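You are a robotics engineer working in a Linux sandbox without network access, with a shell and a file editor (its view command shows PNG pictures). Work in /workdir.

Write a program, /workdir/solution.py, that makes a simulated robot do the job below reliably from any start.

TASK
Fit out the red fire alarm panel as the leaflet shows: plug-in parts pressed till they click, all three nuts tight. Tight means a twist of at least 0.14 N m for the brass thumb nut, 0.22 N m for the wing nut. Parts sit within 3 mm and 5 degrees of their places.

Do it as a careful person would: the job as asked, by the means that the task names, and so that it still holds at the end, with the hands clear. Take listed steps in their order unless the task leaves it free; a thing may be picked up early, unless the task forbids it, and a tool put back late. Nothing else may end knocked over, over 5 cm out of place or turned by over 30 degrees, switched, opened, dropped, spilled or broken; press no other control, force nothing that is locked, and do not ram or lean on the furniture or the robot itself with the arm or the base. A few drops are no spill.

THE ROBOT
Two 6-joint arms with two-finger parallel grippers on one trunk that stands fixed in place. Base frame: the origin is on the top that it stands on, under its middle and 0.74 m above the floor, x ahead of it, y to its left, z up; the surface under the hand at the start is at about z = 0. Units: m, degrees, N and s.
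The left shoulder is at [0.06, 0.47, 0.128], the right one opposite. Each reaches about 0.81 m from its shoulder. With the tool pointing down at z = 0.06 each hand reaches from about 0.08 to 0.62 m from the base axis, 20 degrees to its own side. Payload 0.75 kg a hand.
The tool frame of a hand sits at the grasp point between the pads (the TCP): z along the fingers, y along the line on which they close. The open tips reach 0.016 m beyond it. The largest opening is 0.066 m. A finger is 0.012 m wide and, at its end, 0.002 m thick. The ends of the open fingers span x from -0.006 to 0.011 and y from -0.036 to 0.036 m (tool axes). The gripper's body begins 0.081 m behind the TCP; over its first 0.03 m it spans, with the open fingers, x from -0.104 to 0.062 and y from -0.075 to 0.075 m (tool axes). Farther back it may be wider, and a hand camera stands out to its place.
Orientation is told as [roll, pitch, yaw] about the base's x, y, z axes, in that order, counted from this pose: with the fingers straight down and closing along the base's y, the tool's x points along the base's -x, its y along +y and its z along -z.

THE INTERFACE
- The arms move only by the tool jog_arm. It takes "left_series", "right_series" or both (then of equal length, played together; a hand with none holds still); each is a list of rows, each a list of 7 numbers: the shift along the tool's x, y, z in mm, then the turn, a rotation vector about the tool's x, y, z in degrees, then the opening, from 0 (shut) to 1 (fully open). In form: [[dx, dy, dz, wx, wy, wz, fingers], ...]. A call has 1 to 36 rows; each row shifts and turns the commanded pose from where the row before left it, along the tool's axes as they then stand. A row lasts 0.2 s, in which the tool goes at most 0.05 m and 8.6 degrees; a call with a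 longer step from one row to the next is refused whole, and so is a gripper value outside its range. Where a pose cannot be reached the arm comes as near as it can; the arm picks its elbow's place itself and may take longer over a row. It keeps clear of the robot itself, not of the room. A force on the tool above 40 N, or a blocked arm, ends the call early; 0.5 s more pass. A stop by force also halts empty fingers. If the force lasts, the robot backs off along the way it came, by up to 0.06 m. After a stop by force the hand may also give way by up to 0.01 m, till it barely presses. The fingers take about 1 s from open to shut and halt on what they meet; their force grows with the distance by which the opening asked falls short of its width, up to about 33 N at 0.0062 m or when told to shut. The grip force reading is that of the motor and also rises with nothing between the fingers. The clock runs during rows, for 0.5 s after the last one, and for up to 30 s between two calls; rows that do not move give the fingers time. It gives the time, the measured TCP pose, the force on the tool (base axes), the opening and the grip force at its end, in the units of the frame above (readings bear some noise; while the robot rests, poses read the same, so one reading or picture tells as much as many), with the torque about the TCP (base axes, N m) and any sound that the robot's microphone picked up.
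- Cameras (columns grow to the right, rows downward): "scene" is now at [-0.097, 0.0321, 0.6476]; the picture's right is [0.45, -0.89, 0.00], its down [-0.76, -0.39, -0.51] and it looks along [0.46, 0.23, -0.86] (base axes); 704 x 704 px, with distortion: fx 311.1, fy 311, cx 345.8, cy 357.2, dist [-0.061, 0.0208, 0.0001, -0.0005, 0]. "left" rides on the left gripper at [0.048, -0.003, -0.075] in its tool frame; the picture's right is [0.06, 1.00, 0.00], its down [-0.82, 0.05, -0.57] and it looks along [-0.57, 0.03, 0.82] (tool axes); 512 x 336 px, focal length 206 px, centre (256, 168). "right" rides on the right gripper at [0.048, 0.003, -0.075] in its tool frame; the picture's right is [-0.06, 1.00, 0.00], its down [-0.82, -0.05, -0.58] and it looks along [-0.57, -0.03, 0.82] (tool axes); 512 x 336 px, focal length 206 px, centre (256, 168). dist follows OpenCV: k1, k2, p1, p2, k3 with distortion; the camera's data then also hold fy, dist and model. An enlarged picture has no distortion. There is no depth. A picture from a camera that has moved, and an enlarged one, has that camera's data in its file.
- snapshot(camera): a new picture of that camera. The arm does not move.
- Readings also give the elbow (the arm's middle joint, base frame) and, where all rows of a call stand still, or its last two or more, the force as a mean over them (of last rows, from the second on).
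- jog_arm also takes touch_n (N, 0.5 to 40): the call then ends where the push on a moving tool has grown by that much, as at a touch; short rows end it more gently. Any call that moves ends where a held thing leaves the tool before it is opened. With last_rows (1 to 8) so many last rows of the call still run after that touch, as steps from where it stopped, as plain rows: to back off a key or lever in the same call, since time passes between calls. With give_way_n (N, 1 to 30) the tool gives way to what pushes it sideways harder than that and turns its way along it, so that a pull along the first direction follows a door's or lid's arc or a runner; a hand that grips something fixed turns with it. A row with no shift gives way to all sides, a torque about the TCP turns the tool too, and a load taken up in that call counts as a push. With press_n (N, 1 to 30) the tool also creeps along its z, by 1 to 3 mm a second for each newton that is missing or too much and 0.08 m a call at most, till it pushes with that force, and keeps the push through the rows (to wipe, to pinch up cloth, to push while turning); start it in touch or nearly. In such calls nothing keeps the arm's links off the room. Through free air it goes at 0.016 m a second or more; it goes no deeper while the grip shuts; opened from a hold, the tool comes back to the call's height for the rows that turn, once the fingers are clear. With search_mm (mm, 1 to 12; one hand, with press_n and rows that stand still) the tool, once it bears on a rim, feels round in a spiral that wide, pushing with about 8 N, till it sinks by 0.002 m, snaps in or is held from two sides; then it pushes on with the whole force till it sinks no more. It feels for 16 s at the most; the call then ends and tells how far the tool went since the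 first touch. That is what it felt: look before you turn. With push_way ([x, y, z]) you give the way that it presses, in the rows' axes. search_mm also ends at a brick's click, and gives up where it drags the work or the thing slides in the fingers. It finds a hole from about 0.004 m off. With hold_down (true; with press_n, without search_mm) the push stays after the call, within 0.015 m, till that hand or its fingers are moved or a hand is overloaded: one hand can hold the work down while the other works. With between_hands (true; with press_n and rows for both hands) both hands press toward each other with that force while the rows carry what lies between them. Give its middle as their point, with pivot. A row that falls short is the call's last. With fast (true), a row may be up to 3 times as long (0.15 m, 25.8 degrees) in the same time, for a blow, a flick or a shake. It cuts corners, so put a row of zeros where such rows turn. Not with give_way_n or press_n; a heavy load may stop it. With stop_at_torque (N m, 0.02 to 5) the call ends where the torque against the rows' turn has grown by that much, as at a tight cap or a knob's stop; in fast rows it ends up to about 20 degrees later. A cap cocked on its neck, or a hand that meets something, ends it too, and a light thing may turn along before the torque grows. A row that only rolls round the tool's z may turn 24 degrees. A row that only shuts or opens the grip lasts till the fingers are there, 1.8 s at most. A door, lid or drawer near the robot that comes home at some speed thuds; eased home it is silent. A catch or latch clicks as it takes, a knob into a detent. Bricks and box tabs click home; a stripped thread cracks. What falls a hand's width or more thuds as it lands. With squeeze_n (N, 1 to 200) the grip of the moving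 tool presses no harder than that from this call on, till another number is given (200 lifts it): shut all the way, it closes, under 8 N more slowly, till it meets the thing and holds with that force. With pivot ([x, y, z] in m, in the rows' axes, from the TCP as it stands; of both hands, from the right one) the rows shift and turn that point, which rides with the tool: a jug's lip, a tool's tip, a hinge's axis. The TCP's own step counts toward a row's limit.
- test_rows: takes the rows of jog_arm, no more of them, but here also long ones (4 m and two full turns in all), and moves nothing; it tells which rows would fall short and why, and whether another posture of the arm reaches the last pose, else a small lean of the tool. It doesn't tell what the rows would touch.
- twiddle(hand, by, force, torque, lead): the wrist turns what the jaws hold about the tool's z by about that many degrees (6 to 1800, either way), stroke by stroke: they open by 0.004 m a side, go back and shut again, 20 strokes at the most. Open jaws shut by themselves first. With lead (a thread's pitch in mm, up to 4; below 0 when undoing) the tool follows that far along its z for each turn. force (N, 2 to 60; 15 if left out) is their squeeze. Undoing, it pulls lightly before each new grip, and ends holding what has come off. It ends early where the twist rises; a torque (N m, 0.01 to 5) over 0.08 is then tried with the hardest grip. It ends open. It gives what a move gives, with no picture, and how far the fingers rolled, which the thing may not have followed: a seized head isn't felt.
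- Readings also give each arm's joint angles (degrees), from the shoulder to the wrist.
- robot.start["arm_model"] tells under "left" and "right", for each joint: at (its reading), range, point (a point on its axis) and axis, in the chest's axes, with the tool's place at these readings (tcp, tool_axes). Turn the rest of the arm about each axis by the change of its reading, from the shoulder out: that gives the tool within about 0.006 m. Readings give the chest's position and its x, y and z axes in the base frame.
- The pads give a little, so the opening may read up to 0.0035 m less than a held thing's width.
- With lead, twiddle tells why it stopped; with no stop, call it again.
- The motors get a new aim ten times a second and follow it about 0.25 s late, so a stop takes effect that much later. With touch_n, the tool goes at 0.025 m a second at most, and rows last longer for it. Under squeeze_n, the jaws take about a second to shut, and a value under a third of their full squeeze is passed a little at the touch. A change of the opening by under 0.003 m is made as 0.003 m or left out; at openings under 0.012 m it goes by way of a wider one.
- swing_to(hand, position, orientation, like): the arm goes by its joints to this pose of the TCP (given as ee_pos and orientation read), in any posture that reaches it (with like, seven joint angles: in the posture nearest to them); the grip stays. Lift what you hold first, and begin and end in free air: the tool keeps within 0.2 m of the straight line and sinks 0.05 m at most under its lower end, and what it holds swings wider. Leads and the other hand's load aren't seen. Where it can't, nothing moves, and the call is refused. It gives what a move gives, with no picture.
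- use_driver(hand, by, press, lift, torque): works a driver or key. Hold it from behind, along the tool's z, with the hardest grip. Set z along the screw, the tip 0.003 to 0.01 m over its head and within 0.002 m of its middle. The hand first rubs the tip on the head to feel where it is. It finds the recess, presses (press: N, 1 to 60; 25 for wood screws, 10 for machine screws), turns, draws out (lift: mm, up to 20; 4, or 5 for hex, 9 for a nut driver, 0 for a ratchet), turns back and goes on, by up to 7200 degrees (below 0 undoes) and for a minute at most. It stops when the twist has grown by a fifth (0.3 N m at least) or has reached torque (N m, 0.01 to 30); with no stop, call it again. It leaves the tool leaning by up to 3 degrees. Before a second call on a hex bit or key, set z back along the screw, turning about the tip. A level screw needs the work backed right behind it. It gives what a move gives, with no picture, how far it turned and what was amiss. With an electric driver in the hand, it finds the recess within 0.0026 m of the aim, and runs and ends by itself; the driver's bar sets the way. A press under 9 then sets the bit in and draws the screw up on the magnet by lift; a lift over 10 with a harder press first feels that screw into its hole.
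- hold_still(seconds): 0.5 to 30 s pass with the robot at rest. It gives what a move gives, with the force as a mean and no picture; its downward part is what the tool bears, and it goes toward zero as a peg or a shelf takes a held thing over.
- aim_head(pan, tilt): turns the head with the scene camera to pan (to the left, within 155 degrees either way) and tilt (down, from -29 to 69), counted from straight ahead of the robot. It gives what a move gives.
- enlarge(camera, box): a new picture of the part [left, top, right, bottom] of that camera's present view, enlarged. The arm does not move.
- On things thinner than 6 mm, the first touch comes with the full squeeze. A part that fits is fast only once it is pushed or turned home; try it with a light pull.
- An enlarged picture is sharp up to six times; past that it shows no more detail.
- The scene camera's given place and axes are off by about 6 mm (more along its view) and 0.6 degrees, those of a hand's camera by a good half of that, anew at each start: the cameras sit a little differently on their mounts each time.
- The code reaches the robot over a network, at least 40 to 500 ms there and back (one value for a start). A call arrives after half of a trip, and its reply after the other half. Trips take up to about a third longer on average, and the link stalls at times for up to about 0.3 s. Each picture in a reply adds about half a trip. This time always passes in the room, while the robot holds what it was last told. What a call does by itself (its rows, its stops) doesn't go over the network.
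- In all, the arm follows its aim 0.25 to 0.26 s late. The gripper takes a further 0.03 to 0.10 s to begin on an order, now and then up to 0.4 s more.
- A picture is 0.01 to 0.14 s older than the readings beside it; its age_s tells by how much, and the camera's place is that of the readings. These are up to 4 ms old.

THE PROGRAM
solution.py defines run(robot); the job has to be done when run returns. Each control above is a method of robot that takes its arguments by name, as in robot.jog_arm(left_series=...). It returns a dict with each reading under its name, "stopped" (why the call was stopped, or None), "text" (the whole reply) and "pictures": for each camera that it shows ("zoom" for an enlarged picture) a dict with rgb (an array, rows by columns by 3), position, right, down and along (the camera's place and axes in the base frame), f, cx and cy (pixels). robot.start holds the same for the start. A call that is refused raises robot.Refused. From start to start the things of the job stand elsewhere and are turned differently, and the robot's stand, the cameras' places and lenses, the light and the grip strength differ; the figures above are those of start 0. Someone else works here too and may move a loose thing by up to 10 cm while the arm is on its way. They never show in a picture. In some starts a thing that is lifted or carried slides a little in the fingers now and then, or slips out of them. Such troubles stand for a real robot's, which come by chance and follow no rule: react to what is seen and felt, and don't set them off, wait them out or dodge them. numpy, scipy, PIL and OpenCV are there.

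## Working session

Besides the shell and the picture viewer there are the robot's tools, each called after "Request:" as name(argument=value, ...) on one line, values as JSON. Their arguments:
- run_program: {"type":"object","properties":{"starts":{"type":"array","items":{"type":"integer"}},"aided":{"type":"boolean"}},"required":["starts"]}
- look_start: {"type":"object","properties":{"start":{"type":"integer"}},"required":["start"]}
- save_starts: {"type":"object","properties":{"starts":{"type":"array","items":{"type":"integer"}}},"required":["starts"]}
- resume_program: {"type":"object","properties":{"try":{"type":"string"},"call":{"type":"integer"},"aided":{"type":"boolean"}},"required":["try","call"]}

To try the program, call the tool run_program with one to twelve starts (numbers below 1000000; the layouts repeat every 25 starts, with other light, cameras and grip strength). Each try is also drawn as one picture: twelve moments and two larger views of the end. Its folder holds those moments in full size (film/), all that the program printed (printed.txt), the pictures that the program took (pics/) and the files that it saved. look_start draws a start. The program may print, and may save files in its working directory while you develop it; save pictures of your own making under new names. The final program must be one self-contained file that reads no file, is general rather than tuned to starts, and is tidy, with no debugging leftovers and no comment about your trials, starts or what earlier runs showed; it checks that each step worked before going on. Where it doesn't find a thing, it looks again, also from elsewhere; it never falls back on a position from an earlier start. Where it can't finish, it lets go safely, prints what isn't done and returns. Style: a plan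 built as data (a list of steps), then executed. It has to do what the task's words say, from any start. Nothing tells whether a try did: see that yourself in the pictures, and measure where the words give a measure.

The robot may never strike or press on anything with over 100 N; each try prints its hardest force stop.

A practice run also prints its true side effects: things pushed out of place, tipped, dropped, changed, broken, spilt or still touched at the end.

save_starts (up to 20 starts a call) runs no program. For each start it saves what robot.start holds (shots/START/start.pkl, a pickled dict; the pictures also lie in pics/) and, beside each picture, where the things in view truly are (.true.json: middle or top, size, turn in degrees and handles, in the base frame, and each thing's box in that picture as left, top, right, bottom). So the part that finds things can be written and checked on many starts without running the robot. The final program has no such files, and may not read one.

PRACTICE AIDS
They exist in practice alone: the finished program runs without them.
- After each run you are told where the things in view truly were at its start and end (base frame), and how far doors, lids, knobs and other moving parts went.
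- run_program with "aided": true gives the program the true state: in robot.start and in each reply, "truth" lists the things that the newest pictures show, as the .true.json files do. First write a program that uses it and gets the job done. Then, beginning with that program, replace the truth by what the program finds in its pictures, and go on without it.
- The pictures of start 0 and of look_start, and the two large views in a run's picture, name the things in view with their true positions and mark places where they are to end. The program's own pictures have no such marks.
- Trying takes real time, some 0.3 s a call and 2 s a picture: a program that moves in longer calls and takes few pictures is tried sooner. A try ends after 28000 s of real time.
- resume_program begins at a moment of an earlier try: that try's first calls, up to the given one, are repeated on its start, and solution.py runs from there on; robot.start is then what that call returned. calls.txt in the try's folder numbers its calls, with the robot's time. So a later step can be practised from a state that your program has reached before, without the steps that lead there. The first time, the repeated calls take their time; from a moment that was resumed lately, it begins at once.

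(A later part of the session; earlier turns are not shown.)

```bash
cd /workdir && cat src/k_job.py | head -330
```

```text
# ---------------------------------------------------------------------------
# The job: skills for one part at a time, and what to do when one of them fails.
# ---------------------------------------------------------------------------

SCENERY = (CASE, NEIGHBOUR, LEAFLET, BOARD, MAT, REST)
SEARCH_ORDER = (*SCENERY, STRAP, BATTERY, BATTERY, SUPPLY, DISPLAY, BLUE_PLUG, CARD, CARD, ORANGE_PLUG, YELLOW_PLUG, FUSE, FUSE,
                THUMB_NUT, THUMB_NUT, WHITE_PLUG, BUZZER, RELAY, RELAY, WING_NUT)
LOOKOUTS = tuple(np.array([x, y, 0]) for x in (0.38, 0.25, 0.51, 0.12, 0.62) for y in (0, -0.38, 0.38))
MOST_MOVES, MOST_MISHAPS, MOST_STROKES = 60, 15, 30
TIGHT_MARGINS = ((2, 0.17), (7, 0.1))    # so many readings in a row are to be so much over the twist that is asked
FLIPS = (np.eye(4), turn(z=math.pi), turn(y=math.pi), turn(x=math.pi))


class Job:
    def __init__(self, robot):
        self.robot, self.head = robot, Head(robot)
        self.arms = [Arm(robot, side) for side in ("left", "right")]
        self.things = [Thing(kind) for kind in SEARCH_ORDER]
        self.case, self.stale = self.of_kind(CASE)[0], False
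        self.case.fitted = True

    def of_kind(self, kind):
        return [thing for thing in self.things if thing.kind is kind]

    def others(self, thing):
        return [other for other in self.things if other is not thing]

    def held_by(self, arm):
        return next((thing for thing in self.things if thing.holder is arm), None)

    def around(self, thing, point=None):
        return bodies_near(self.others(thing), thing.middle if point is None else point)

    def nearest_arm(self, point):
        return min(self.arms, key=lambda arm: norm(arm.shoulder[:3, 3] - point))

    def seat(self, step):
        return self.of_kind(step.base)[0].T @ shift(*np.multiply(step.place, MM))

    def sits(self, T, step):
        """Whether a part in this pose is in its seat, though it may not be home yet."""
        off = inverse(self.seat(step)) @ T
        square = step.twist or (off @ step.kind.likenesses)[:, 0, 0].max() > math.cos(6 * DEG)
        return square and norm(off[:2, 3]) < 3 * MM and off[2, 3] < step.entered * MM and lean(T) < (6 if step.twist or step.clicks else 3.5) * DEG

    def move_panel(self, step):
        for thing in self.things:
            thing.T = step @ thing.T if thing.fitted else thing.T

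    # Moving ------------------------------------------------------------------

    def travel(self, arm, goal, jaws=None):
        """Takes a hand to a pose; out of a tight place and into one it goes slowly and straight."""
        load, fixed = self.held_by(arm), obstacles(self.things)
        if np.isnan(joint_angles(arm.shoulder, goal)).any():
            raise Trouble(f"out of the {arm.side} arm's reach")
        own = carried_blocks(arm, jaws or arm.opening, load)
        if rise := headroom(arm, arm.tool, own, fixed):
            arm.slide(shift(z=rise) @ arm.tool, stride=0.015)
        arm.jaws, above = jaws or arm.jaws, shift(z=(rise := headroom(arm, goal, own, fixed))) @ goal
        try:
            arm.go(travel_path(arm, q := joint_angles(arm.shoulder, above), own, fixed))
            arm.swing(q)
            if rise:
                arm.settle(above, 1.2 * MM)
                arm.slide(goal, stride=0.015)
        except Trouble:
            arm.shunned += [goal] * (load is None or arm.holds(load.width))
            raise

    def park(self, arm):
        goal = pose((0.24, math.copysign(0.5, arm.shoulder[1, 3]), 0.3), TOOL_DOWN)
        if not arm.is_at(goal, 0.02):
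            self.travel(arm, goal)

    def use(self, arm):
        """Clears the other arm away."""
        self.park(self.arms[1 - self.arms.index(arm)])
        return arm

    # Looking -----------------------------------------------------------------

    def survey(self, kinds=SEARCH_ORDER):
        """Checks from the head where the loose things are, and looks for those that are not there."""
        for arm in self.arms:
            self.park(arm)
        survey, self.stale = Survey(self.head.survey(), self.things), False
        if not self.case.examined:
            self.find_panel(survey)
        loose = [t for t in self.things if t.kind in kinds and not t.holder and not t.fitted]
        for thing in placed(loose):
            survey.confirm(thing)
        for anywhere in (False, True):
            for thing in loose:
                if thing.T is None:
                    survey.find(thing, survey.GOOD if anywhere or thing.kind in SCENERY else survey.SURE, anywhere)
        return survey

    def find_panel(self, survey):
        """Finds the case; if it has been shifted, so has all that is in it."""
        found = Thing(CASE)
        Survey(survey.views, []).find(found, survey.GOOD)
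        if self.case.T is None:
            self.case.T = found.T
        elif found.T is not None and found.T[:3, 0] @ self.case.T[:3, 0] > 0.7:
            self.move_panel(upright(found.T, self.case.T[2, 3]) @ inverse(upright(self.case.T)))
        self.case.examined = self.case.T is not None

    def seek(self, thing):
        """Looks for a thing with a hand's camera where it was last seen, then from the head, then all over the bench."""
        if thing.last_seen is not None:
            self.look_round(thing, thing.last_seen[:3, 3] * (1, 1, 0))
        if thing.T is None:
            self.survey()
        for spot in LOOKOUTS:
            if thing.T is None:
                self.look_round(thing, spot + (0, self.case.T[1, 3], 0))
        if thing.T is None:
            raise Trouble(f"no {thing.kind.name} is in sight")

    def look_round(self, thing, spot):
        arm = self.nearest_arm(spot)
        if (goal := overlook(arm, spot, self.things)) is not None:
            self.travel(self.use(arm), goal, FULL_OPENING)
            survey = Survey([arm.look(spot + y * goal[:3, 1], 0.09) for y in (0, -0.14, 0.14)], self.things)
            survey.find(thing, survey.FAIR, True)

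    def find_case(self):
        """Starts the calibration with the case as the head sees it."""
        views = self.survey(SCENERY[:3]).views
        if self.case.T is None:
            raise Trouble("the panel case is not in sight")
        calibration = Calibration([*self.arms, self.head], upright(self.case.T, 0))
        for view in sorted(views, key=lambda v: norm(v.pixels(self.case.middle) - v.centre)):
            if view.inside(view.pixels(apply(calibration.case, CASE.shape.points))).mean() > 0.3:
                calibration.sight_case(self.head, view, CASE.shape)
        return calibration

    def prepare(self):
        """Finds the case, calibrates the cameras and the arms on it, and then finds everything else."""
        calibration = self.find_case()
        for arm in self.arms:
            self.calibrate(self.use(arm), calibration)
        self.case.T = calibration.case
        for thing in self.others(self.case):
            thing.T = None
        self.survey()
        return True

    def calibrate(self, arm, calibration):
        unseen = blocks(np.eye(4), spans([span(400, 0, 700, 2000, 0, 90)]))
        arm.jaws = FULL_OPENING
        for q in calibration.best_postures(arm, outlooks(arm, calibration.case), 7):
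            with contextlib.suppress(Trouble):
                arm.go(travel_path(arm, q, carried_blocks(arm, arm.jaws, None), np.vstack([obstacles(self.things), unseen])))
                calibration.sight_case(arm, arm.look(self.case.middle, 0.26), CASE.shape)
        views, openings = [], []
        for jaws in (0.05, 0.03, 0.012):
            arm.grip(jaws)
            views.append(arm.look(apply(arm.tool, (0, 0, 5 * MM)), 0.026))
            openings.append(arm.opening)
        calibration.sight_fingers(arm, views, openings)
        arm.jaws = FULL_OPENING

    def sight(self, arm, thing, earlier=(), reach=8 * MM):
        """Fits a lying thing in a new picture from a hand and in earlier ones; gives the new picture."""
        kind, others, ground = thing.kind, self.around(thing), ground_at(self.others(thing), thing.middle)
        view = arm.look(thing.middle, norm(kind.size) / 2 + reach + 8 * MM)
        views, spreads = [*earlier, view], (7, 3.5, 1.8, 1.0)
        tips = 3 * DEG if kind is BOARD or kind.size.max() < 0.07 else DEG
        stiffness = doubt((5 * MM, 5 * MM, 2 * MM), (tips, tips, 10 * DEG))

        def settle(shape, T):
            return refine(views, shape, T, stiffness, others, spreads)

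        def best(shape, poses, keep):
            starts = [T for _, T in search(view, shape, poses, reach, others, 0.6 * MM, keep)]
            return max((settle(shape, T) for T in starts), key=lambda f: f.score, default=Fit(thing.T))

        def put_down(T):
            middle = apply(T, kind.middle)
            height = apply(kind.resting(T, 0, 0, ground), kind.middle)[2]
            return kind.resting(T, *view.on_level(view.pixels(middle), height)[:2], ground)

        if apply(thing.T, kind.corners)[:, 2].min() < -MM:
            thing.T = put_down(thing.T)
        fit = settle(thing.shape, thing.T)
        if fit.score < 0.6 or not earlier:
            turns = (0,) if kind.turns > 2 and lean(thing.T) < 0.5 else (0, -6, 6)
            poses = [nudged(thing.T, np.r_[0, 0, 0, 0, 0, a * DEG], thing.middle) for a in turns]
            fit = max(fit, best(thing.shape, poses, 2), key=lambda f: f.score - 0.03 * (f is not fit))
        if fit.score < (0.4 if thing.examined else 0.55) and kind not in SUPPORTS:
            poses = [kind.resting(turn(z=a * DEG) @ rest, *thing.middle[:2], ground) for rest in kind.rests
                     for a in range(0, 180 if kind.marked else 360, 12)]
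            anew = best(kind.shape, poses, 6)
            if anew.score < 0.55:
                anew = fit_leaning(view, kind.shape, anew, functools.partial(settle, kind.shape), others, 0.6 * MM)
            if anew.score > fit.score + 0.08:
                fit, thing.votes, thing.examined = anew, None, False
        flat, lowest = put_down(levelled(fit.T)), apply(fit.T, kind.corners)[:, 2].min() - ground
        level = norm(difference(flat, fit.T) * (0, 0, 25, 1, 1, 0)) < 9 * DEG
        if level or 0 < lowest < 5 * MM:
            stiffness = doubt((5 * MM, 5 * MM, 0.2 * MM), (0.2 * DEG, 0.2 * DEG, 10 * DEG))
            flat = refine(views, thing.shape, flat if level else put_down(fit.T), stiffness, others, spreads)
            fit = max(fit, flat, key=lambda f: f.score + (0.1 if kind is WING_NUT else 0.05) * (f is flat))
        if fit.score < 0.38:
            thing.doubt()
            self.stale |= thing.T is None
            raise Trouble(f"the {kind.name} is not where it was")
        thing.T = fit.T
        return view

    def tell_way_up(self, thing, view, T):
        """Adds what a view shows of a block's marks to what earlier ones did; gives the turn that its pose then needs."""
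        if not thing.kind.marked or (thing.kind is BATTERY and abs(T[2, 1]) < 0.7):
            return FLIPS[0]
        middle, others = pose(thing.kind.middle), self.around(thing, apply(T, thing.kind.middle))
        flips = [middle @ flip @ inverse(middle) for flip in FLIPS]
        votes = np.array([mark_evidence(view, thing.kind.close, T @ flip, others) for flip in flips])
        best = votes.argmax() if thing.votes is None else ((votes := votes + thing.votes) + (0.03, 0, 0, 0)).argmax()
        thing.votes = votes[np.arange(4) ^ best]
        return flips[best] if best else FLIPS[0]

    def examine(self, arm, thing, near):
        """Looks at a thing aslant, for its exact place, its way up and the places of its neighbours."""
        self.travel(arm, viewpoint(arm, thing, self.others(thing), near), FULL_OPENING)
        wide, surroundings = arm.look(), thing.blocks[None] + np.r_[0, 0, 0, [0.04] * 3, [0] * 9]
        for other in placed(self.others(thing)):
            if not other.fitted and clearance(surroundings, other.blocks)[0] < 0:
                stiffness = doubt((4 * MM, 4 * MM, 0.5 * MM), (0.5 * DEG, 0.5 * DEG, 2 * DEG))
                for _, T in search(wide, other.shape, [other.T], 9 * MM, self.around(other), keep=1):
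                    fit = refine([wide], other.shape, T, stiffness, self.around(other), guess=other.T)
                    other.T = fit.T if fit.score > 0.45 and fit.count > 25 else other.T
        view = self.sight(arm, thing, reach=0.014)
        thing.T, thing.examined = thing.T @ self.tell_way_up(thing, view, thing.T), True

    def sight_held(self, arm, thing, view):
        """Fits the held thing, which may have slid along the pads."""
        tool, slid = arm.tool, difference(thing.grasp, thing.gripped) * (1, 0, 1, 0, 1, 0)
        guess, others = tool @ nudged(thing.gripped, slid), self.around(thing, tool[:3, 3])
        stiffness = doubt((2 * MM, 0.6 * MM, 2 * MM), (2 * DEG, 4 * DEG, 1.5 * DEG), tool)
        fit = first = refine([view], thing.shape, tool @ thing.grasp, stiffness, others, (5, 2.5, 1.3, 0.9), guess)
        if fit.score < 0.55:
            pads = tool @ pose((PAD_MIDDLE, 0, TIP - 2 * MM))
            poses = [pads @ turn(y=a * DEG) @ shift(z=z * MM) @ inverse(pads) @ guess for a in (0, -8, 8, -18, 18, -30, 30) for z in (0, -4, 4)]
            for _, T in search(view, thing.shape, poses, 5 * MM, others, 0.5 * MM, 5, level=False):
                along_pads = tool @ nudged(thing.gripped, difference(inverse(tool) @ T, thing.gripped) * (1, 0, 1, 0, 1, 0))
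                other = refine([view], thing.shape, T, stiffness, others, (4, 2, 1.3, 0.9), along_pads)
                other.score = other.score * min(other.count / max(first.count, 1), 1) ** 0.5 - 0.1
                fit = max(fit, other, key=lambda f: f.score)
        if fit.score > 0.3:
            thing.grasp = inverse(tool) @ fit.T

    def look_at_held(self, arm, thing, beyond=0.0):
        if not arm.holds(thing.width):
            raise Trouble(f"the {thing.kind.name} is not in the fingers")
        middle = apply(shift(z=-beyond / 2) @ arm.tool @ thing.grasp, thing.kind.middle)
        view = arm.look(middle, norm(thing.kind.size) / 2 + beyond / 2 + 0.01)
        if not thing.askew:
            self.sight_held(arm, thing, view)
        return view

    def sight_panel(self, views, step):
        """Fits the case or the board in close views, and then the sharp edges inside the case if they matter."""
        stiffness, spreads = doubt((1.5 * MM, 1.5 * MM, 0.5 * MM), (0.15 * DEG, 0.15 * DEG, 0.5 * DEG)), (5, 2.5, 1.3, 0.9)

        def fit_of(base, shape, reach=0):
            others = [t.body for t in self.others(base) if t.fitted and t is not self.case]
            starts = [T for _, T in search(views[-1], shape, [base.T], reach, others, keep=2)] if reach else [base.T]
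            return max((refine(views, shape, T, stiffness, others, spreads) for T in starts), key=lambda f: f.score, default=Fit(base.T))

        base = self.of_kind(step.base)[0]
        fit = fit_of(base, base.kind.shape)
        if fit.score < 0.42:
            fit = max(fit, fit_of(base, base.kind.shape, 0.012), key=lambda f: f.score - 0.08 * (f is not fit))
        if fit.score < 0.25:
            self.case.examined, self.stale = False, True
            raise Trouble("the panel is not where it was")
        self.move_panel(fit.T @ inverse(base.T))
        if (base is self.case or step.twist) and (fit := fit_of(self.case, CASE.close)).score > 0.42:
            self.move_panel(fit.T @ inverse(self.case.T))

    def fit_seated(self, view, thing, step):
        others, tips, spreads = self.around(thing), (0.5 if step.twist else 2) * DEG, (7, 3.5, 1.8, 1)
        stiffness = doubt((1.2 * MM, 1.2 * MM, 2 * MM), (tips, tips, 8 * DEG))
        guess = pose((*self.seat(step)[:2, 3], thing.T[2, 3]), upright(thing.T))
        fit = refine([view], thing.shape, guess, stiffness, others, spreads)
        if fit.score < 0.5:
            yaws = range(0, 360 // thing.kind.turns if step.twist else 1, 15)
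            poses = [shift(z=z * MM) @ guess @ turn(z=yaw * DEG) for z in ((0,) if thing.wound else (0, 5)) for yaw in yaws]
            fits = [refine([view], thing.shape, T, stiffness, others, spreads) for _, T in search(view, thing.shape, poses, 4 * MM, others)]
            fit = max([fit, *fits], key=lambda f: f.score - 0.05 * (f is not fit))
        return fit

    def sight_seated(self, arm, thing, step):
        """Fits a part in its seat, for its height and the way it points; one that is not there counts as loose again.

        A nut on its stud tells by itself how the panel has crept."""
        view = arm.look(thing.middle, norm(thing.kind.size) / 2 + 0.028)
        if step.twist and (fit := self.fit_seated(view, thing, step)).score > 0.4 and self.sits(fit.T, step):
            self.move_panel(shift(*(fit.T - self.seat(step))[:2, 3]))
        else:
            self.sight_panel([view], step)
            fit = self.fit_seated(view, thing, step)
        if fit.score < 0.3 or not self.sits(fit.T, step):
            if not thing.wound:
                thing.T, thing.fitted, thing.examined = fit.T, False, False
            raise Trouble(f"the {thing.kind.name} is not in its seat")
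        thing.T = upright(fit.T)

    # Handling ----------------------------------------------------------------

    def pick(self, thing, route):
        """Takes a thing up, unless it turns out to lie otherwise than planned."""
        arm, planned = route.arm, thing.T

        def goal(rise=0.0):
            return raised(thing.T @ inverse(route.grasp), rise)

        def has_changed():
            change = difference(thing.T @ pose(thing.kind.middle), planned @ pose(thing.kind.middle))
            turned = change[3:] * (1, 1, thing.kind.turns < 3 or lean(planned) > 0.5)
            return not thing.examined or norm(change[:3]) > 6 * MM or norm(turned) > 7 * DEG

        self.travel(arm, goal(HOVER), opening_for(route.width) * MM)
        views = [self.sight(arm, thing)]
        if has_changed():
            return
```

```bash
cd /workdir && cat src/k_job.py | tail -n +331; cat src/l_plan.py
```

```text
        tips = apply(goal(), [(x * MM, y * arm.jaws / 2, TIP) for x in (-1, 10) for y in (-1, 1)])[:, 2].min()
        bottom, top = np.percentile(apply(thing.T, thing.kind.corners)[:, 2] - tips, (0, 100))
        above = min(top + 3 * MM, HOVER - 5 * MM)
        arm.slide(goal(above + 3 * MM))
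        self.sight(arm, thing, views)
        if has_changed():
            return
        arm.shunned.append(goal())
        self.reach_round(arm, thing, goal(), above)
        if (thing.kind is CARD and bottom > -1.6 * MM) or (thing.kind is WING_NUT and lean(thing.T) > 0.5):
            arm.touch_down(2 * MM - min(bottom, 0))
            arm.relax()
        self.close_on(arm, thing, route.width, 30 if route.askew else 5)
        miss = difference(inverse(arm.tool) @ thing.T, route.grasp) * (1, route.askew, 1, 0, 1, 0)
        thing.holder, thing.gripped, thing.grasp, thing.failures = arm, route.grasp, nudged(route.grasp, miss), 0
        thing.askew, thing.width = route.askew, round(arm.opening / MM) + 2 if route.askew else route.width
        arm.slide(shift(z=HOVER) @ arm.tool, stride=0.015, learn=False)
        self.look_at_held(arm, thing)
        arm.shunned.pop()

    def reach_round(self, arm, thing, goal, above):
        """Lowers the open fingers round a thing."""
        arm.clicked = False
        arm.lower(goal, above, 1.1 * MM, stride=7 * MM)
        miss = difference(goal, arm.tool)[:3]
        if miss[2] < -2.5 * MM or (np.abs(miss @ goal[:3, :3]) > np.array([4, 3.5, 5]) * MM).any():
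            raise Trouble(f"the fingers did not get round the {thing.kind.name}")

    def close_on(self, arm, thing, width, leeway=5):
        jaws = arm.jaws
        arm.grip(0)
        if not arm.holds(width, leeway):
            arm.grip(jaws)
            thing.examined = False
            raise Trouble(f"the fingers missed the {thing.kind.name}")

    def let_go(self, arm, thing, T):
        arm.relax()
        arm.grip(opening_for(thing.width) * MM)
        thing.T, thing.holder = T, None
        arm.slide(raised(arm.tool, HOVER), stride=0.015, learn=False)

    def set_down(self, thing, station):
        arm = thing.holder
        self.travel(arm, shift(z=0.03) @ station @ inverse(thing.grasp))
        self.look_at_held(arm, thing)
        goal = station @ inverse(thing.grasp)
        arm.slide(shift(z=8 * MM) @ goal)
        arm.lower(shift(z=-1.8 * MM) @ goal, 5 * MM, 2 * MM, stride=3.5 * MM)
        if thing.askew or thing.failures or thing.kind is WING_NUT or np.abs(station[2, :3]).max() < 0.999:
            thing.examined, thing.votes = False, None
        if station[2, 2] > 0.5:
            station = thing.kind.resting(levelled(station), *station[:2, 3], ground_at(self.things, station[:3, 3]))
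        self.let_go(arm, thing, shift(*(arm.tool @ thing.grasp)[:2, 3] - station[:2, 3]) @ station)

    def height(self, thing, step):
        """How far the held part still is over its seat."""
        return (thing.holder.tool @ thing.grasp)[2, 3] - self.seat(step)[2, 3]

    def enter(self, thing, step, turned):
        """Guides a held part into the mouth of its seat, and lowers it till it meets something."""
        arm, mouth = thing.holder, step.depth * MM

        def goal(height):
            return shift(z=height) @ self.seat(step) @ turned @ inverse(thing.grasp)

        def bottom():
            return (arm.tool @ thing.grasp)[:3, 3]

        def look(beyond):
            view = self.look_at_held(arm, thing, beyond)
            if beyond > 0.02 and (flip := self.tell_way_up(thing, view, arm.tool @ thing.grasp)) is not FLIPS[0]:
                thing.grasp, thing.gripped, thing.T = thing.grasp @ flip, thing.gripped @ flip, thing.T @ flip
                raise Trouble(f"the {thing.kind.name} is held the wrong way round")
            view.screens.append((thing.shape, arm.tool @ thing.grasp))
            return view

        def is_in():
            return arm.clicked or (self.height(thing, step) < step.entered * MM and norm((bottom() - self.seat(step)[:3, 3])[:2]) < 3.5 * MM)

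        self.travel(arm, goal(mouth + 0.022))
        views = [look(0.03)]
        self.sight_panel(views, step)
        arm.slide(goal(mouth + 7 * MM))
        for _ in range(3):
            views[1:] = [look(0.015)]
            self.sight_panel(views, step)
            if arm.is_at(goal(self.height(thing, step)), 1.8 * MM, bottom()):
                break
            arm.settle(goal(mouth + 7 * MM), MM, bottom(), tries=2)
        arm.lower(goal(mouth - 2 * MM), 3.5 * MM, 0.45 * MM, bottom)
        arm.touch_down(self.height(thing, step) + 0.5 * MM)
        if not is_in():
            arm.feel_round()
            arm.touch_down(self.height(thing, step) + 0.5 * MM)
        if not arm.clicked:
            self.look_at_held(arm, thing)
        if not is_in():
            raise Trouble(f"the {thing.kind.name} did not enter its seat")

    def snap_in(self, thing, step):
        """Presses a held part home; one that does not click is left to the fingertips only if it stands straight in its socket."""
        arm = thing.holder
        arm.press_home()
        if not arm.clicked:
            self.look_at_held(arm, thing)
            if self.height(thing, step) < -2 * MM or not self.sits(arm.tool @ thing.grasp, step):
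                raise Trouble(f"the {thing.kind.name} went awry in its socket")

    def insert(self, thing, step, turned):
        arm = thing.holder
        arm.clicked, thing.failures = False, thing.failures + 1
        try:
            self.enter(thing, step, turned)
            if step.clicks:
                self.snap_in(thing, step)
        except Trouble:
            if not (step.clicks and arm.clicked):
                raise
        height = self.height(thing, step) if step.twist else 2 * MM * (step.clicks and not arm.clicked)
        thing.fitted, thing.failures = True, 0
        self.let_go(arm, thing, shift(z=height) @ self.seat(step) @ turned)
        if not step.twist and not step.clicks:
            self.sight_seated(arm, thing, step)
        thing.secured = arm.clicked if step.clicks else not step.twist

    def secure(self, thing, step):
        """Tightens a nut, presses a plug-in part home, or looks whether another part sits well."""
        if step.twist:
            self.tighten(thing, step)
        elif step.clicks:
            self.push_home(thing, step)
        else:
            arm = self.use(self.nearest_arm(thing.middle))
            self.travel(arm, viewpoint(arm, thing, self.others(thing), arm.joints), FULL_OPENING)
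            self.sight_seated(arm, thing, step)
        thing.secured = True

    def push_home(self, thing, step):
        """Presses with the fingertips on a part that stands in its socket; one that will not click is taken out again."""
        thing.failures += 1
        if thing.failures > 2:
            thing.fitted, thing.examined = False, False
            raise Trouble(f"the {thing.kind.name} is stuck in its socket")
        arm, tool = fingertip_on(self.arms, self.others(thing), thing)
        self.travel(self.use(arm), shift(z=0.02) @ thing.T @ tool, 0.04)
        self.sight_seated(arm, thing, step)
        arm.grip(0)
        arm.clicked = False
        arm.slide(shift(z=8 * MM) @ thing.T @ tool)
        arm.lower(thing.T @ tool, 4 * MM, 0.7 * MM, lambda: apply(arm.tool, (PAD_MIDDLE, 0, TIP)))
        with contextlib.suppress(Trouble):
            arm.touch_down(6 * MM)
            arm.press_home()
        arm.relax()
        arm.slide(shift(z=HOVER) @ arm.tool, stride=0.015, learn=False)
        if not arm.clicked:
            raise Trouble(f"the {thing.kind.name} did not click")
        thing.T = pose(self.seat(step)[:3, 3], thing.T)

    def tighten(self, nut, step):
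        """Runs a nut down its stud by rolls of the wrist, till the twist is well over what is asked."""
        wrench = Wrench(self.arms, self.others(nut), nut)
        arm, jaws, was_tight = self.use(wrench.arm), opening_for(wrench.sweep) * MM, False
        self.travel(arm, shift(z=0.025) @ wrench.start(), jaws)
        for _ in range(MOST_STROKES):
            self.sight_seated(arm, nut, step)
            goal = wrench.start()
            arm.roll(joint_angles(arm.shoulder, goal)[5] - arm.joints[5])
            if arm.tool[2, 3] - goal[2, 3] < 0.01:
                arm.settle(goal, 0.9 * MM, tries=3)
            self.reach_round(arm, nut, goal, 0.012)
            self.close_on(arm, nut, wrench.width)
            first, near_seat = arm.joints[5], was_tight or nut.T[2, 3] - self.seat(step)[2, 3] < 1.8 * MM
            arm.press(8 if near_seat else 3)
            was_tight = self.wind(arm, wrench, 5 * DEG if near_seat else 15 * DEG, step.twist)
            turned = arm.joints[5] - first
            nut.T, nut.wound = nut.T @ turn(z=-turned) @ shift(z=-0.9 * MM * turned / 2 / math.pi), True
            arm.relax()
            arm.grip(jaws)
            if was_tight and near_seat:
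                return arm.slide(shift(z=HOVER) @ arm.tool, stride=0.015, learn=False)
        raise Trouble(f"the {nut.kind.name} does not get tight")

    def wind(self, arm, wrench, stride, twist):
        """Rolls on to the end of a stroke; tells whether the nut got tight on the way."""
        while wrench.last - arm.joints[5] > 4 * DEG:
            if not arm.roll(min(wrench.last - arm.joints[5], MOST_ROWS * stride), stride, stop_at_torque=0.12):
                twists = []
                while len(twists) < 6 or (len(twists) < 30 and np.mean(twists[-3:]) > 0.15 and arm.joints[5] < wrench.last + 4 * DEG):
                    if not arm.holds(wrench.width):
                        raise Trouble(f"the fingers slipped off the {wrench.nut.kind.name}")
                    arm.roll(1.5 * DEG)
                    twists.append(arm.twist)
                    if any(sum(twists[-count:]) / count > twist + margin for count, margin in TIGHT_MARGINS):
                        return True
        return False

    def recover(self):
        """Lifts the hands clear after a mishap, and takes note of what they no longer hold."""
        for arm in self.arms:
            thing = self.held_by(arm)
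            with contextlib.suppress(Trouble):
                if thing:
                    arm.grip(0)
                    if not arm.holds(thing.width):
                        self.note_fall(arm, thing)
                elif arm.jaws == 0:
                    arm.grip(min(arm.opening + SPARE_OPENING * MM, FULL_OPENING))
                if arm.tool[2, 3] < 0.15:
                    arm.relax()
                    arm.follow(arm.line(shift(z=0.03) @ arm.tool, stride=0.01), learn=False)

    def note_fall(self, arm, thing):
        """A thing that has left the fingers counts as last seen beneath them."""
        T = arm.tool @ thing.grasp
        middle = apply(T, thing.kind.middle)
        thing.last_seen = thing.kind.resting(levelled(T), *middle[:2], ground_at(self.others(thing), middle))
        thing.holder, thing.T, thing.misses = None, None, []
        arm.grip(opening_for(thing.width) * MM)

    # One step of the plan ----------------------------------------------------

    def route(self, step):
        """The best route for a part that will do for a step, or else for one that is in its way."""
        def plan(thing, seat=None, things=self.things, askew=False):
            return Route(self.arms, things, thing, seat, step.tilt_cost, askew)

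        seat = self.seat(step)
        if held := next((t for t in self.things if t.holder), None):
            route = plan(held, seat) if held.kind is step.kind and held.failures < 3 else None
            return route if route and route.works else plan(held)
        parts = [t for t in self.of_kind(step.kind) if not t.fitted]
        for part in parts:
            if part.T is None:
                self.seek(part)
        route = min((plan(t, seat) for t in parts), key=lambda r: (r.cost - 3 * r.thing.examined, r.thing.examined))
        if route.works or not route.thing.examined:
            return route
        for thing in parts:
            if (route := plan(thing, seat, askew=True)).works:
                return route
            for other in sorted(placed(self.others(thing)), key=lambda t: norm(t.middle - thing.middle))[:5]:
                if other.kind.grips and not other.fitted and plan(thing, seat, self.others(other), True).works:
                    if (route := plan(other, askew=True)).works:
                        return route
        for thing in parts:
            thing.examined, self.stale = False, True
            thing.doubt()
        raise Trouble(f"no way to handle the {step.kind.name}")

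    def advance(self, step):
        """Does the next piece of a step; tells whether the step is then done."""
        for thing in self.of_kind(step.kind):
            if thing.fitted and not thing.secured:
                self.secure(thing, step)
                return True
        if self.stale:
            self.survey()
        route = self.route(step)
        thing = route.thing
        if not thing.examined:
            arm = route.arm if route.works else self.nearest_arm(thing.middle)
            self.examine(self.use(arm), thing, joint_angles(arm.shoulder, thing.T @ inverse(route.grasp)) if route.works else arm.joints)
            thing.fitted = thing.kind is step.kind and thing.failures < 3 and self.sits(thing.T, step)
        elif not thing.holder:
            self.use(route.arm)
            self.pick(thing, route)
        elif route.station is not None:
            self.set_down(thing, route.next_pose())
        else:
            self.insert(thing, step, inverse(self.seat(step)) @ route.next_pose())
        return thing.secured

    def persist(self, work):
        """Calls on a piece of work till it tells that it is done, recovering from what goes wrong; tells whether it got done."""
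        mishaps = 0
        for _ in range(MOST_MOVES):
            try:
                if work():
                    return True
            except (Trouble, self.robot.Refused) as trouble:
                print(f"Mishap: {trouble}.")
                self.recover()
                if (mishaps := mishaps + 1) == MOST_MISHAPS:
                    break
        return False

    def withdraw(self):
        """Sets down what the hands still hold, and takes them clear of the work."""
        for thing in self.things:
            if thing.holder:
                self.set_down(thing, Route(self.arms, self.things, thing).next_pose())
        for arm in self.arms:
            self.park(arm)
        return True


# ---------------------------------------------------------------------------
# The plan, as the leaflet shows it. Places are millimetres in the frame of the case or the board.
# ---------------------------------------------------------------------------

class Step(collections.namedtuple("Step", "kind base place depth clicks twist tilt_cost", defaults=(False, 0, 5))):
    """depth: how far the part sinks into its seat. twist: what makes a nut tight. tilt_cost: how much a slanted grasp harms."""

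    @property
    def entered(self):
        """The greatest height over its seat at which a part is surely in."""
        return self.depth - 1.4 if self.clicks or self.twist else 2.6


PLAN = [
    Step(BOARD, CASE, (-20, 43, 16), 11, tilt_cost=2),
    *(Step(THUMB_NUT, BOARD, (x + 20, y - 43, 2), 9, twist=0.14, tilt_cost=1) for x, y in STUDS),
    *(Step(plug, BOARD, (x, 36, 2), 8, clicks=True)
      for plug, x in ((ORANGE_PLUG, -57), (BLUE_PLUG, -19), (YELLOW_PLUG, 19), (WHITE_PLUG, 57))),
    *(Step(CARD, BOARD, (x, -8, 2), 10, clicks=True) for x in (-76, -42)),
    *(Step(RELAY, BOARD, (x, 2, 2), 6, clicks=True) for x in (42, 74)),
    Step(BUZZER, BOARD, (60, -32, 2), 5.2, clicks=True),
    *(Step(FUSE, BOARD, (x, -36, 2), 7, clicks=True) for x in (-12, 24)),
    Step(DISPLAY, CASE, (113, -60, 36), 6, clicks=True),
    Step(SUPPLY, CASE, (118, 52, 6), 10),
    *(Step(BATTERY, CASE, (x, -62, 6), 10, tilt_cost=1) for x in (-87, 23)),
    Step(STRAP, CASE, (*TALL_STUD, 59), 16, tilt_cost=1),
    Step(WING_NUT, CASE, (*TALL_STUD, 71), 13, twist=0.22, tilt_cost=0),
]


def run(robot):
    job, left = Job(robot), list(PLAN)
    if job.persist(job.prepare):
        while left and job.persist(functools.partial(job.advance, left[0])):
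            left.pop(0)
    job.persist(job.withdraw)
    print("Not done: " + ", ".join(step.kind.name for step in left) + "." if left else "The panel is fitted out.")
```

```bash
cd /workdir && cat dev/t_find.py; cat tmp/t34.py; cat dev/lib.py | head -60
```

```text
"""t_find.py k..: the first full survey again; candidates -> tmp/candK.pkl"""
exec(open('/workdir/dev/replay.py').read())
DATA=pickle.load(open('/workdir/tmp/surveys.pkl','rb'))
EXTRA={16:[('relay',(472,-179))],18:[('battery',(422,312))],17:[('display',(66,-322))]}
MOVED={(5,'thumb nut'),(9,'thumb nut'),(14,'thumb nut'),(14,'wing nut'),(17,'circuit board'),(18,'circuit board')}
def truth_of(k):
    run,i0,P,tr=DATA[k];st=P[-1]['after'];R=collections.defaultdict(list)
    for j,(n,T,*_) in enumerate(st):
        if j in tr and (k,n) not in MOVED: R[n].append(apply(tr[j][1],KINDS[n].middle)[:2])
        elif T is not None and not any(n==e[0] for e in EXTRA.get(k,[])): R[n].append(apply(T,KINDS[n].middle)[:2])
    for n,xy in EXTRA.get(k,[]): R[n].append(np.array(xy)*MM)
    return R
def views_of(k):
    P=DATA[k][2]
    for p in P:
        if np.ndim(p['rgb'])<3: p['rgb']=cv2.imdecode(p['rgb'],1)
    return [view_of(p) for p in P]
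def survey_of(k):
    J=Job.__new__(Job);J.things=[Thing(kd) for kd in SEARCH_ORDER];J.case=J.things[0];J.case.T=DATA[k][2][-1]['after'][0][1];J.case.fitted=J.case.examined=True
    J.arms=[];V=views_of(k);J.head=type('H',(),{'survey':lambda s:V})();return J,J.survey()
if __name__=='__main__':
  _loc=Survey.locate
  def loc(S,kind,*a):
    f=_loc(S,kind,*a)
    if f.T is not None: C.append((kind.name,f.T,f.score,min([norm(apply(f.T,kind.middle)[:2]-r) for r in R[kind.name]] or [9]),[(t.kind.name,t.T) for t in placed(S.things)],a[-1]))
    return f
  Survey.locate=loc
  for k in map(int,sys.argv[1:]):
    if k not in DATA: continue
    C=[];R=truth_of(k);t0=time.time();J,S=survey_of(k);s=''
    for t in J.things:
        d=9 if t.T is None else min([norm(t.middle[:2]-r) for r in R[t.kind.name]] or [0])
        if d>.012: s+=f' | {t.kind.name} '+('MISSING' if t.T is None else f'FALSE {(t.middle[:2]*1000).round()}')+' '+' '.join(f'{c[2]*100:.0f}{"*"*int(c[3]<.012)}' for c in C if c[0]==t.kind.name)
    print(k,f'{time.time()-t0:.0f}s',s,flush=True);pickle.dump(C,open(f'/workdir/tmp/cand{k}.pkl','wb'))
exec(open('/workdir/dev/t_find.py').read().split("if __name__")[0])
def feats(v,kind,T,others):
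    o=Outline(v,kind.shape,T,others)
    if len(o.points)<8: return None
    o.measure(4);a=o.agreement(np.zeros(len(o.points)));w=o.weight
    P=o.pixels-o.pixels.mean(0);ev,U_=np.linalg.eigh(np.cov(P.T));Q=P@U_/np.sqrt(ev);sec=(np.arctan2(Q[:,1],Q[:,0])/math.pi*4).round().astype(int)%8
    n=np.bincount(sec,w,8);m=np.sort((np.bincount(sec,a*w,8)/(n+1e-9))[n>.03*n.sum()])
    own=np.ones(len(a),bool)
    for i,(sh,To) in enumerate(others):
        oo=Outline(v,sh,To,[],most=100000)
        if len(oo.points):
            near=np.linalg.norm(oo.pixels-o.pixels.mean(0),axis=1)<np.linalg.norm(P,axis=1).max()+20
            if near.any():
                d=o.pixels[:,None]-oo.pixels[near];ac=oo.across[near]
                own&=~((np.abs((d*ac).sum(2))<2.5)&(np.linalg.norm(d,axis=2)<8)&(np.abs(o.across@ac.T)>.95)).any(1)
    return a@w/w.sum(),m[:max(1,len(m)//2)].mean(),(a*w)[own].sum()/(w[own].sum()+1e-9),own.mean()
R=[]
for k in DATA:
    C=pickle.load(open(f'/workdir/tmp/cand{k}.pkl','rb'));V=views_of(k);S=Survey.__new__(Survey);S.views=V
    for n,T,sc,d,things,anyhow in C:
        kd=KINDS[n]
        if not kd.grips or kd is BOARD or sc<.3: continue
        m=apply(T,kd.middle);others=[(KINDS[a].shape,b) for a,b in things if norm(apply(b,KINDS[a].middle)-m)<.07+norm(KINDS[a].size)/2]
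        if any(a==n and norm(apply(b,kd.middle)-m)<.012 for a,b in things): continue
        v=S.best_views(m)[0];f=feats(v,kd,T,others)
        if f: R.append((k,n,d<.012 or (k,n)==(18,'battery') and sc>.8,sc,*f,T,V.index(v)))
pickle.dump(R,open('/workdir/tmp/feat.pkl','wb'))
for n in sorted({r[1] for r in R}):
    t=np.array([r[3:8] for r in R if r[1]==n and r[2]]);f=np.array([r[3:8] for r in R if r[1]==n and not r[2]])
    print(n,len(t),len(f));i=np.argsort(t[:,0])[:4];print('  T',' '.join(str((t[j]*100).round().astype(int)) for j in i),'min closure',t[:,2].min().round(2))
    if len(f): i=np.argsort(-f[:,0])[:6];print('  F',' '.join(str((f[j]*100).round().astype(int)) for j in i))
import sys,glob,pickle,time,os
os.environ.setdefault('OMP_NUM_THREADS','1')
for _f in sorted(glob.glob(os.environ.get('SRC','/workdir/src')+'/*.py')): exec(compile(open(_f).read(),_f,'exec'))
sys.path.insert(0,'/workdir/dev')
from mont import mont
np.set_printoptions(precision=3,suppress=True,linewidth=200)
def load(run):
    L=pickle.load(open((glob.glob(f'/workdir/runs/{run}/log.pkl')+glob.glob(f'/workdir/runs/{run}*/log.pkl'))[0],'rb'))
    for p in L:
        if 'rgb' in p and np.ndim(p['rgb'])<3: p['rgb']=cv2.imdecode(p['rgb'],1)
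    return L
def draw(view,bodies,s=1,g=.7,crop=None):
    im=(255*(view.rgb/255.)**g).astype('u1');im=cv2.resize(im,None,fx=s,fy=s,interpolation=cv2.INTER_CUBIC);allp=[]
    for i,(shape,T) in enumerate(bodies):
        o=Outline(view,shape,T,[b for j,b in enumerate(bodies) if j!=i],most=3000)
        if not len(o.points): continue
        o.measure(3);a=o.agreement(np.zeros(len(o.points)));allp.append(o.pixels)
        for p,k in zip((o.pixels+.5)*s-.5,a): cv2.circle(im,(int(round(p[0]*16)),int(round(p[1]*16))),12,(0,255,0) if k>.35 else (255,0,255),-1,cv2.LINE_AA,4)
    if crop and allp:
        c=(allp[0].min(0)+allp[0].max(0))/2*s;im=cv2.getRectSubPix(im,(crop,crop) if np.isscalar(crop) else crop,(float(round(c[0]))+.5,float(round(c[1]))+.5))
    return im
def bundle(build,params,groups,free=None,spreads=(3,2,1.5,1,1,.8),spacing=2.,hold=2.,stiff=None):
    """groups: list of [views,T]; refines params (mm) and each T."""
    free=list(free or params);p0=dict(params)
    for spread in spreads:
        cache={}
        def get(key):
            if key not in cache:
                bd=(lambda p:build(p,key)) if key is not None else build
                shape=Shape(bd(params),spacing);D=[]
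                for k in free:
                    for e in (1e-4,-1e-4):
                        s2=Shape(bd({**params,k:params[k]+e}),spacing)
                        if len(s2.points)==len(shape.points): D.append((s2.points-shape.points)/e);break
                    else: D.append(0*shape.points)
                cache[key]=shape,np.stack(D,-1)
            return cache[key]
        data=[]
        for g in groups:
            d=[]
            for v in g[0]:
                shape,D=get(getattr(v,'key',None));o=Outline(v,shape,g[1],getattr(v,'others',()),most=1500)
                if len(o.points)<6: continue
                o.measure(int(2.5*spread+2));J=o.rates(g[1][:3,3])
                d.append((o,np.c_[J,np.einsum('ni,nik->nk',J[:,:3]@g[1][:3,:3],D[o.index])]))
            data.append(d)
        n=len(free);dp=np.zeros(n);steps=np.zeros((len(groups),6));K=doubt(.02,.1) if stiff is None else stiff
        for it in range(5):
            H=np.eye(n)/hold**2;b=-np.array([params[k]-p0[k] for k in free])/hold**2;keep=[]
            for d,st in zip(data,steps):
                A=np.zeros((6+n,6+n));c=np.zeros(6+n);A[:6,:6]=K
                for o,J in d:
                    off,w=o.match(J@np.r_[st,dp],spread);w=w/(.5+spread)**2;A+=(J.T*w)@J;c+=J.T@(w*off)
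                Ai=np.linalg.inv(A[:6,:6]);H+=A[6:,6:]-A[6:,:6]@Ai@A[:6,6:];b+=c[6:]-A[6:,:6]@Ai@c[:6];keep.append((Ai,A[:6,6:],c[:6]))
            dp=np.linalg.solve(H,b);steps=np.array([Ai@(c-B@dp) for Ai,B,c in keep])
        for k,d in zip(free,dp): params[k]+=d
        for g,st in zip(groups,steps): g[1]=nudged(g[1],st)
    sd=np.sqrt(np.diag(np.linalg.inv(H)))
    print(' '.join(f'{k}={params[k]:.2f}'+(f'({s:.2f})' if s>.08 else '') for k,s in zip(free,sd)))
    return params
```

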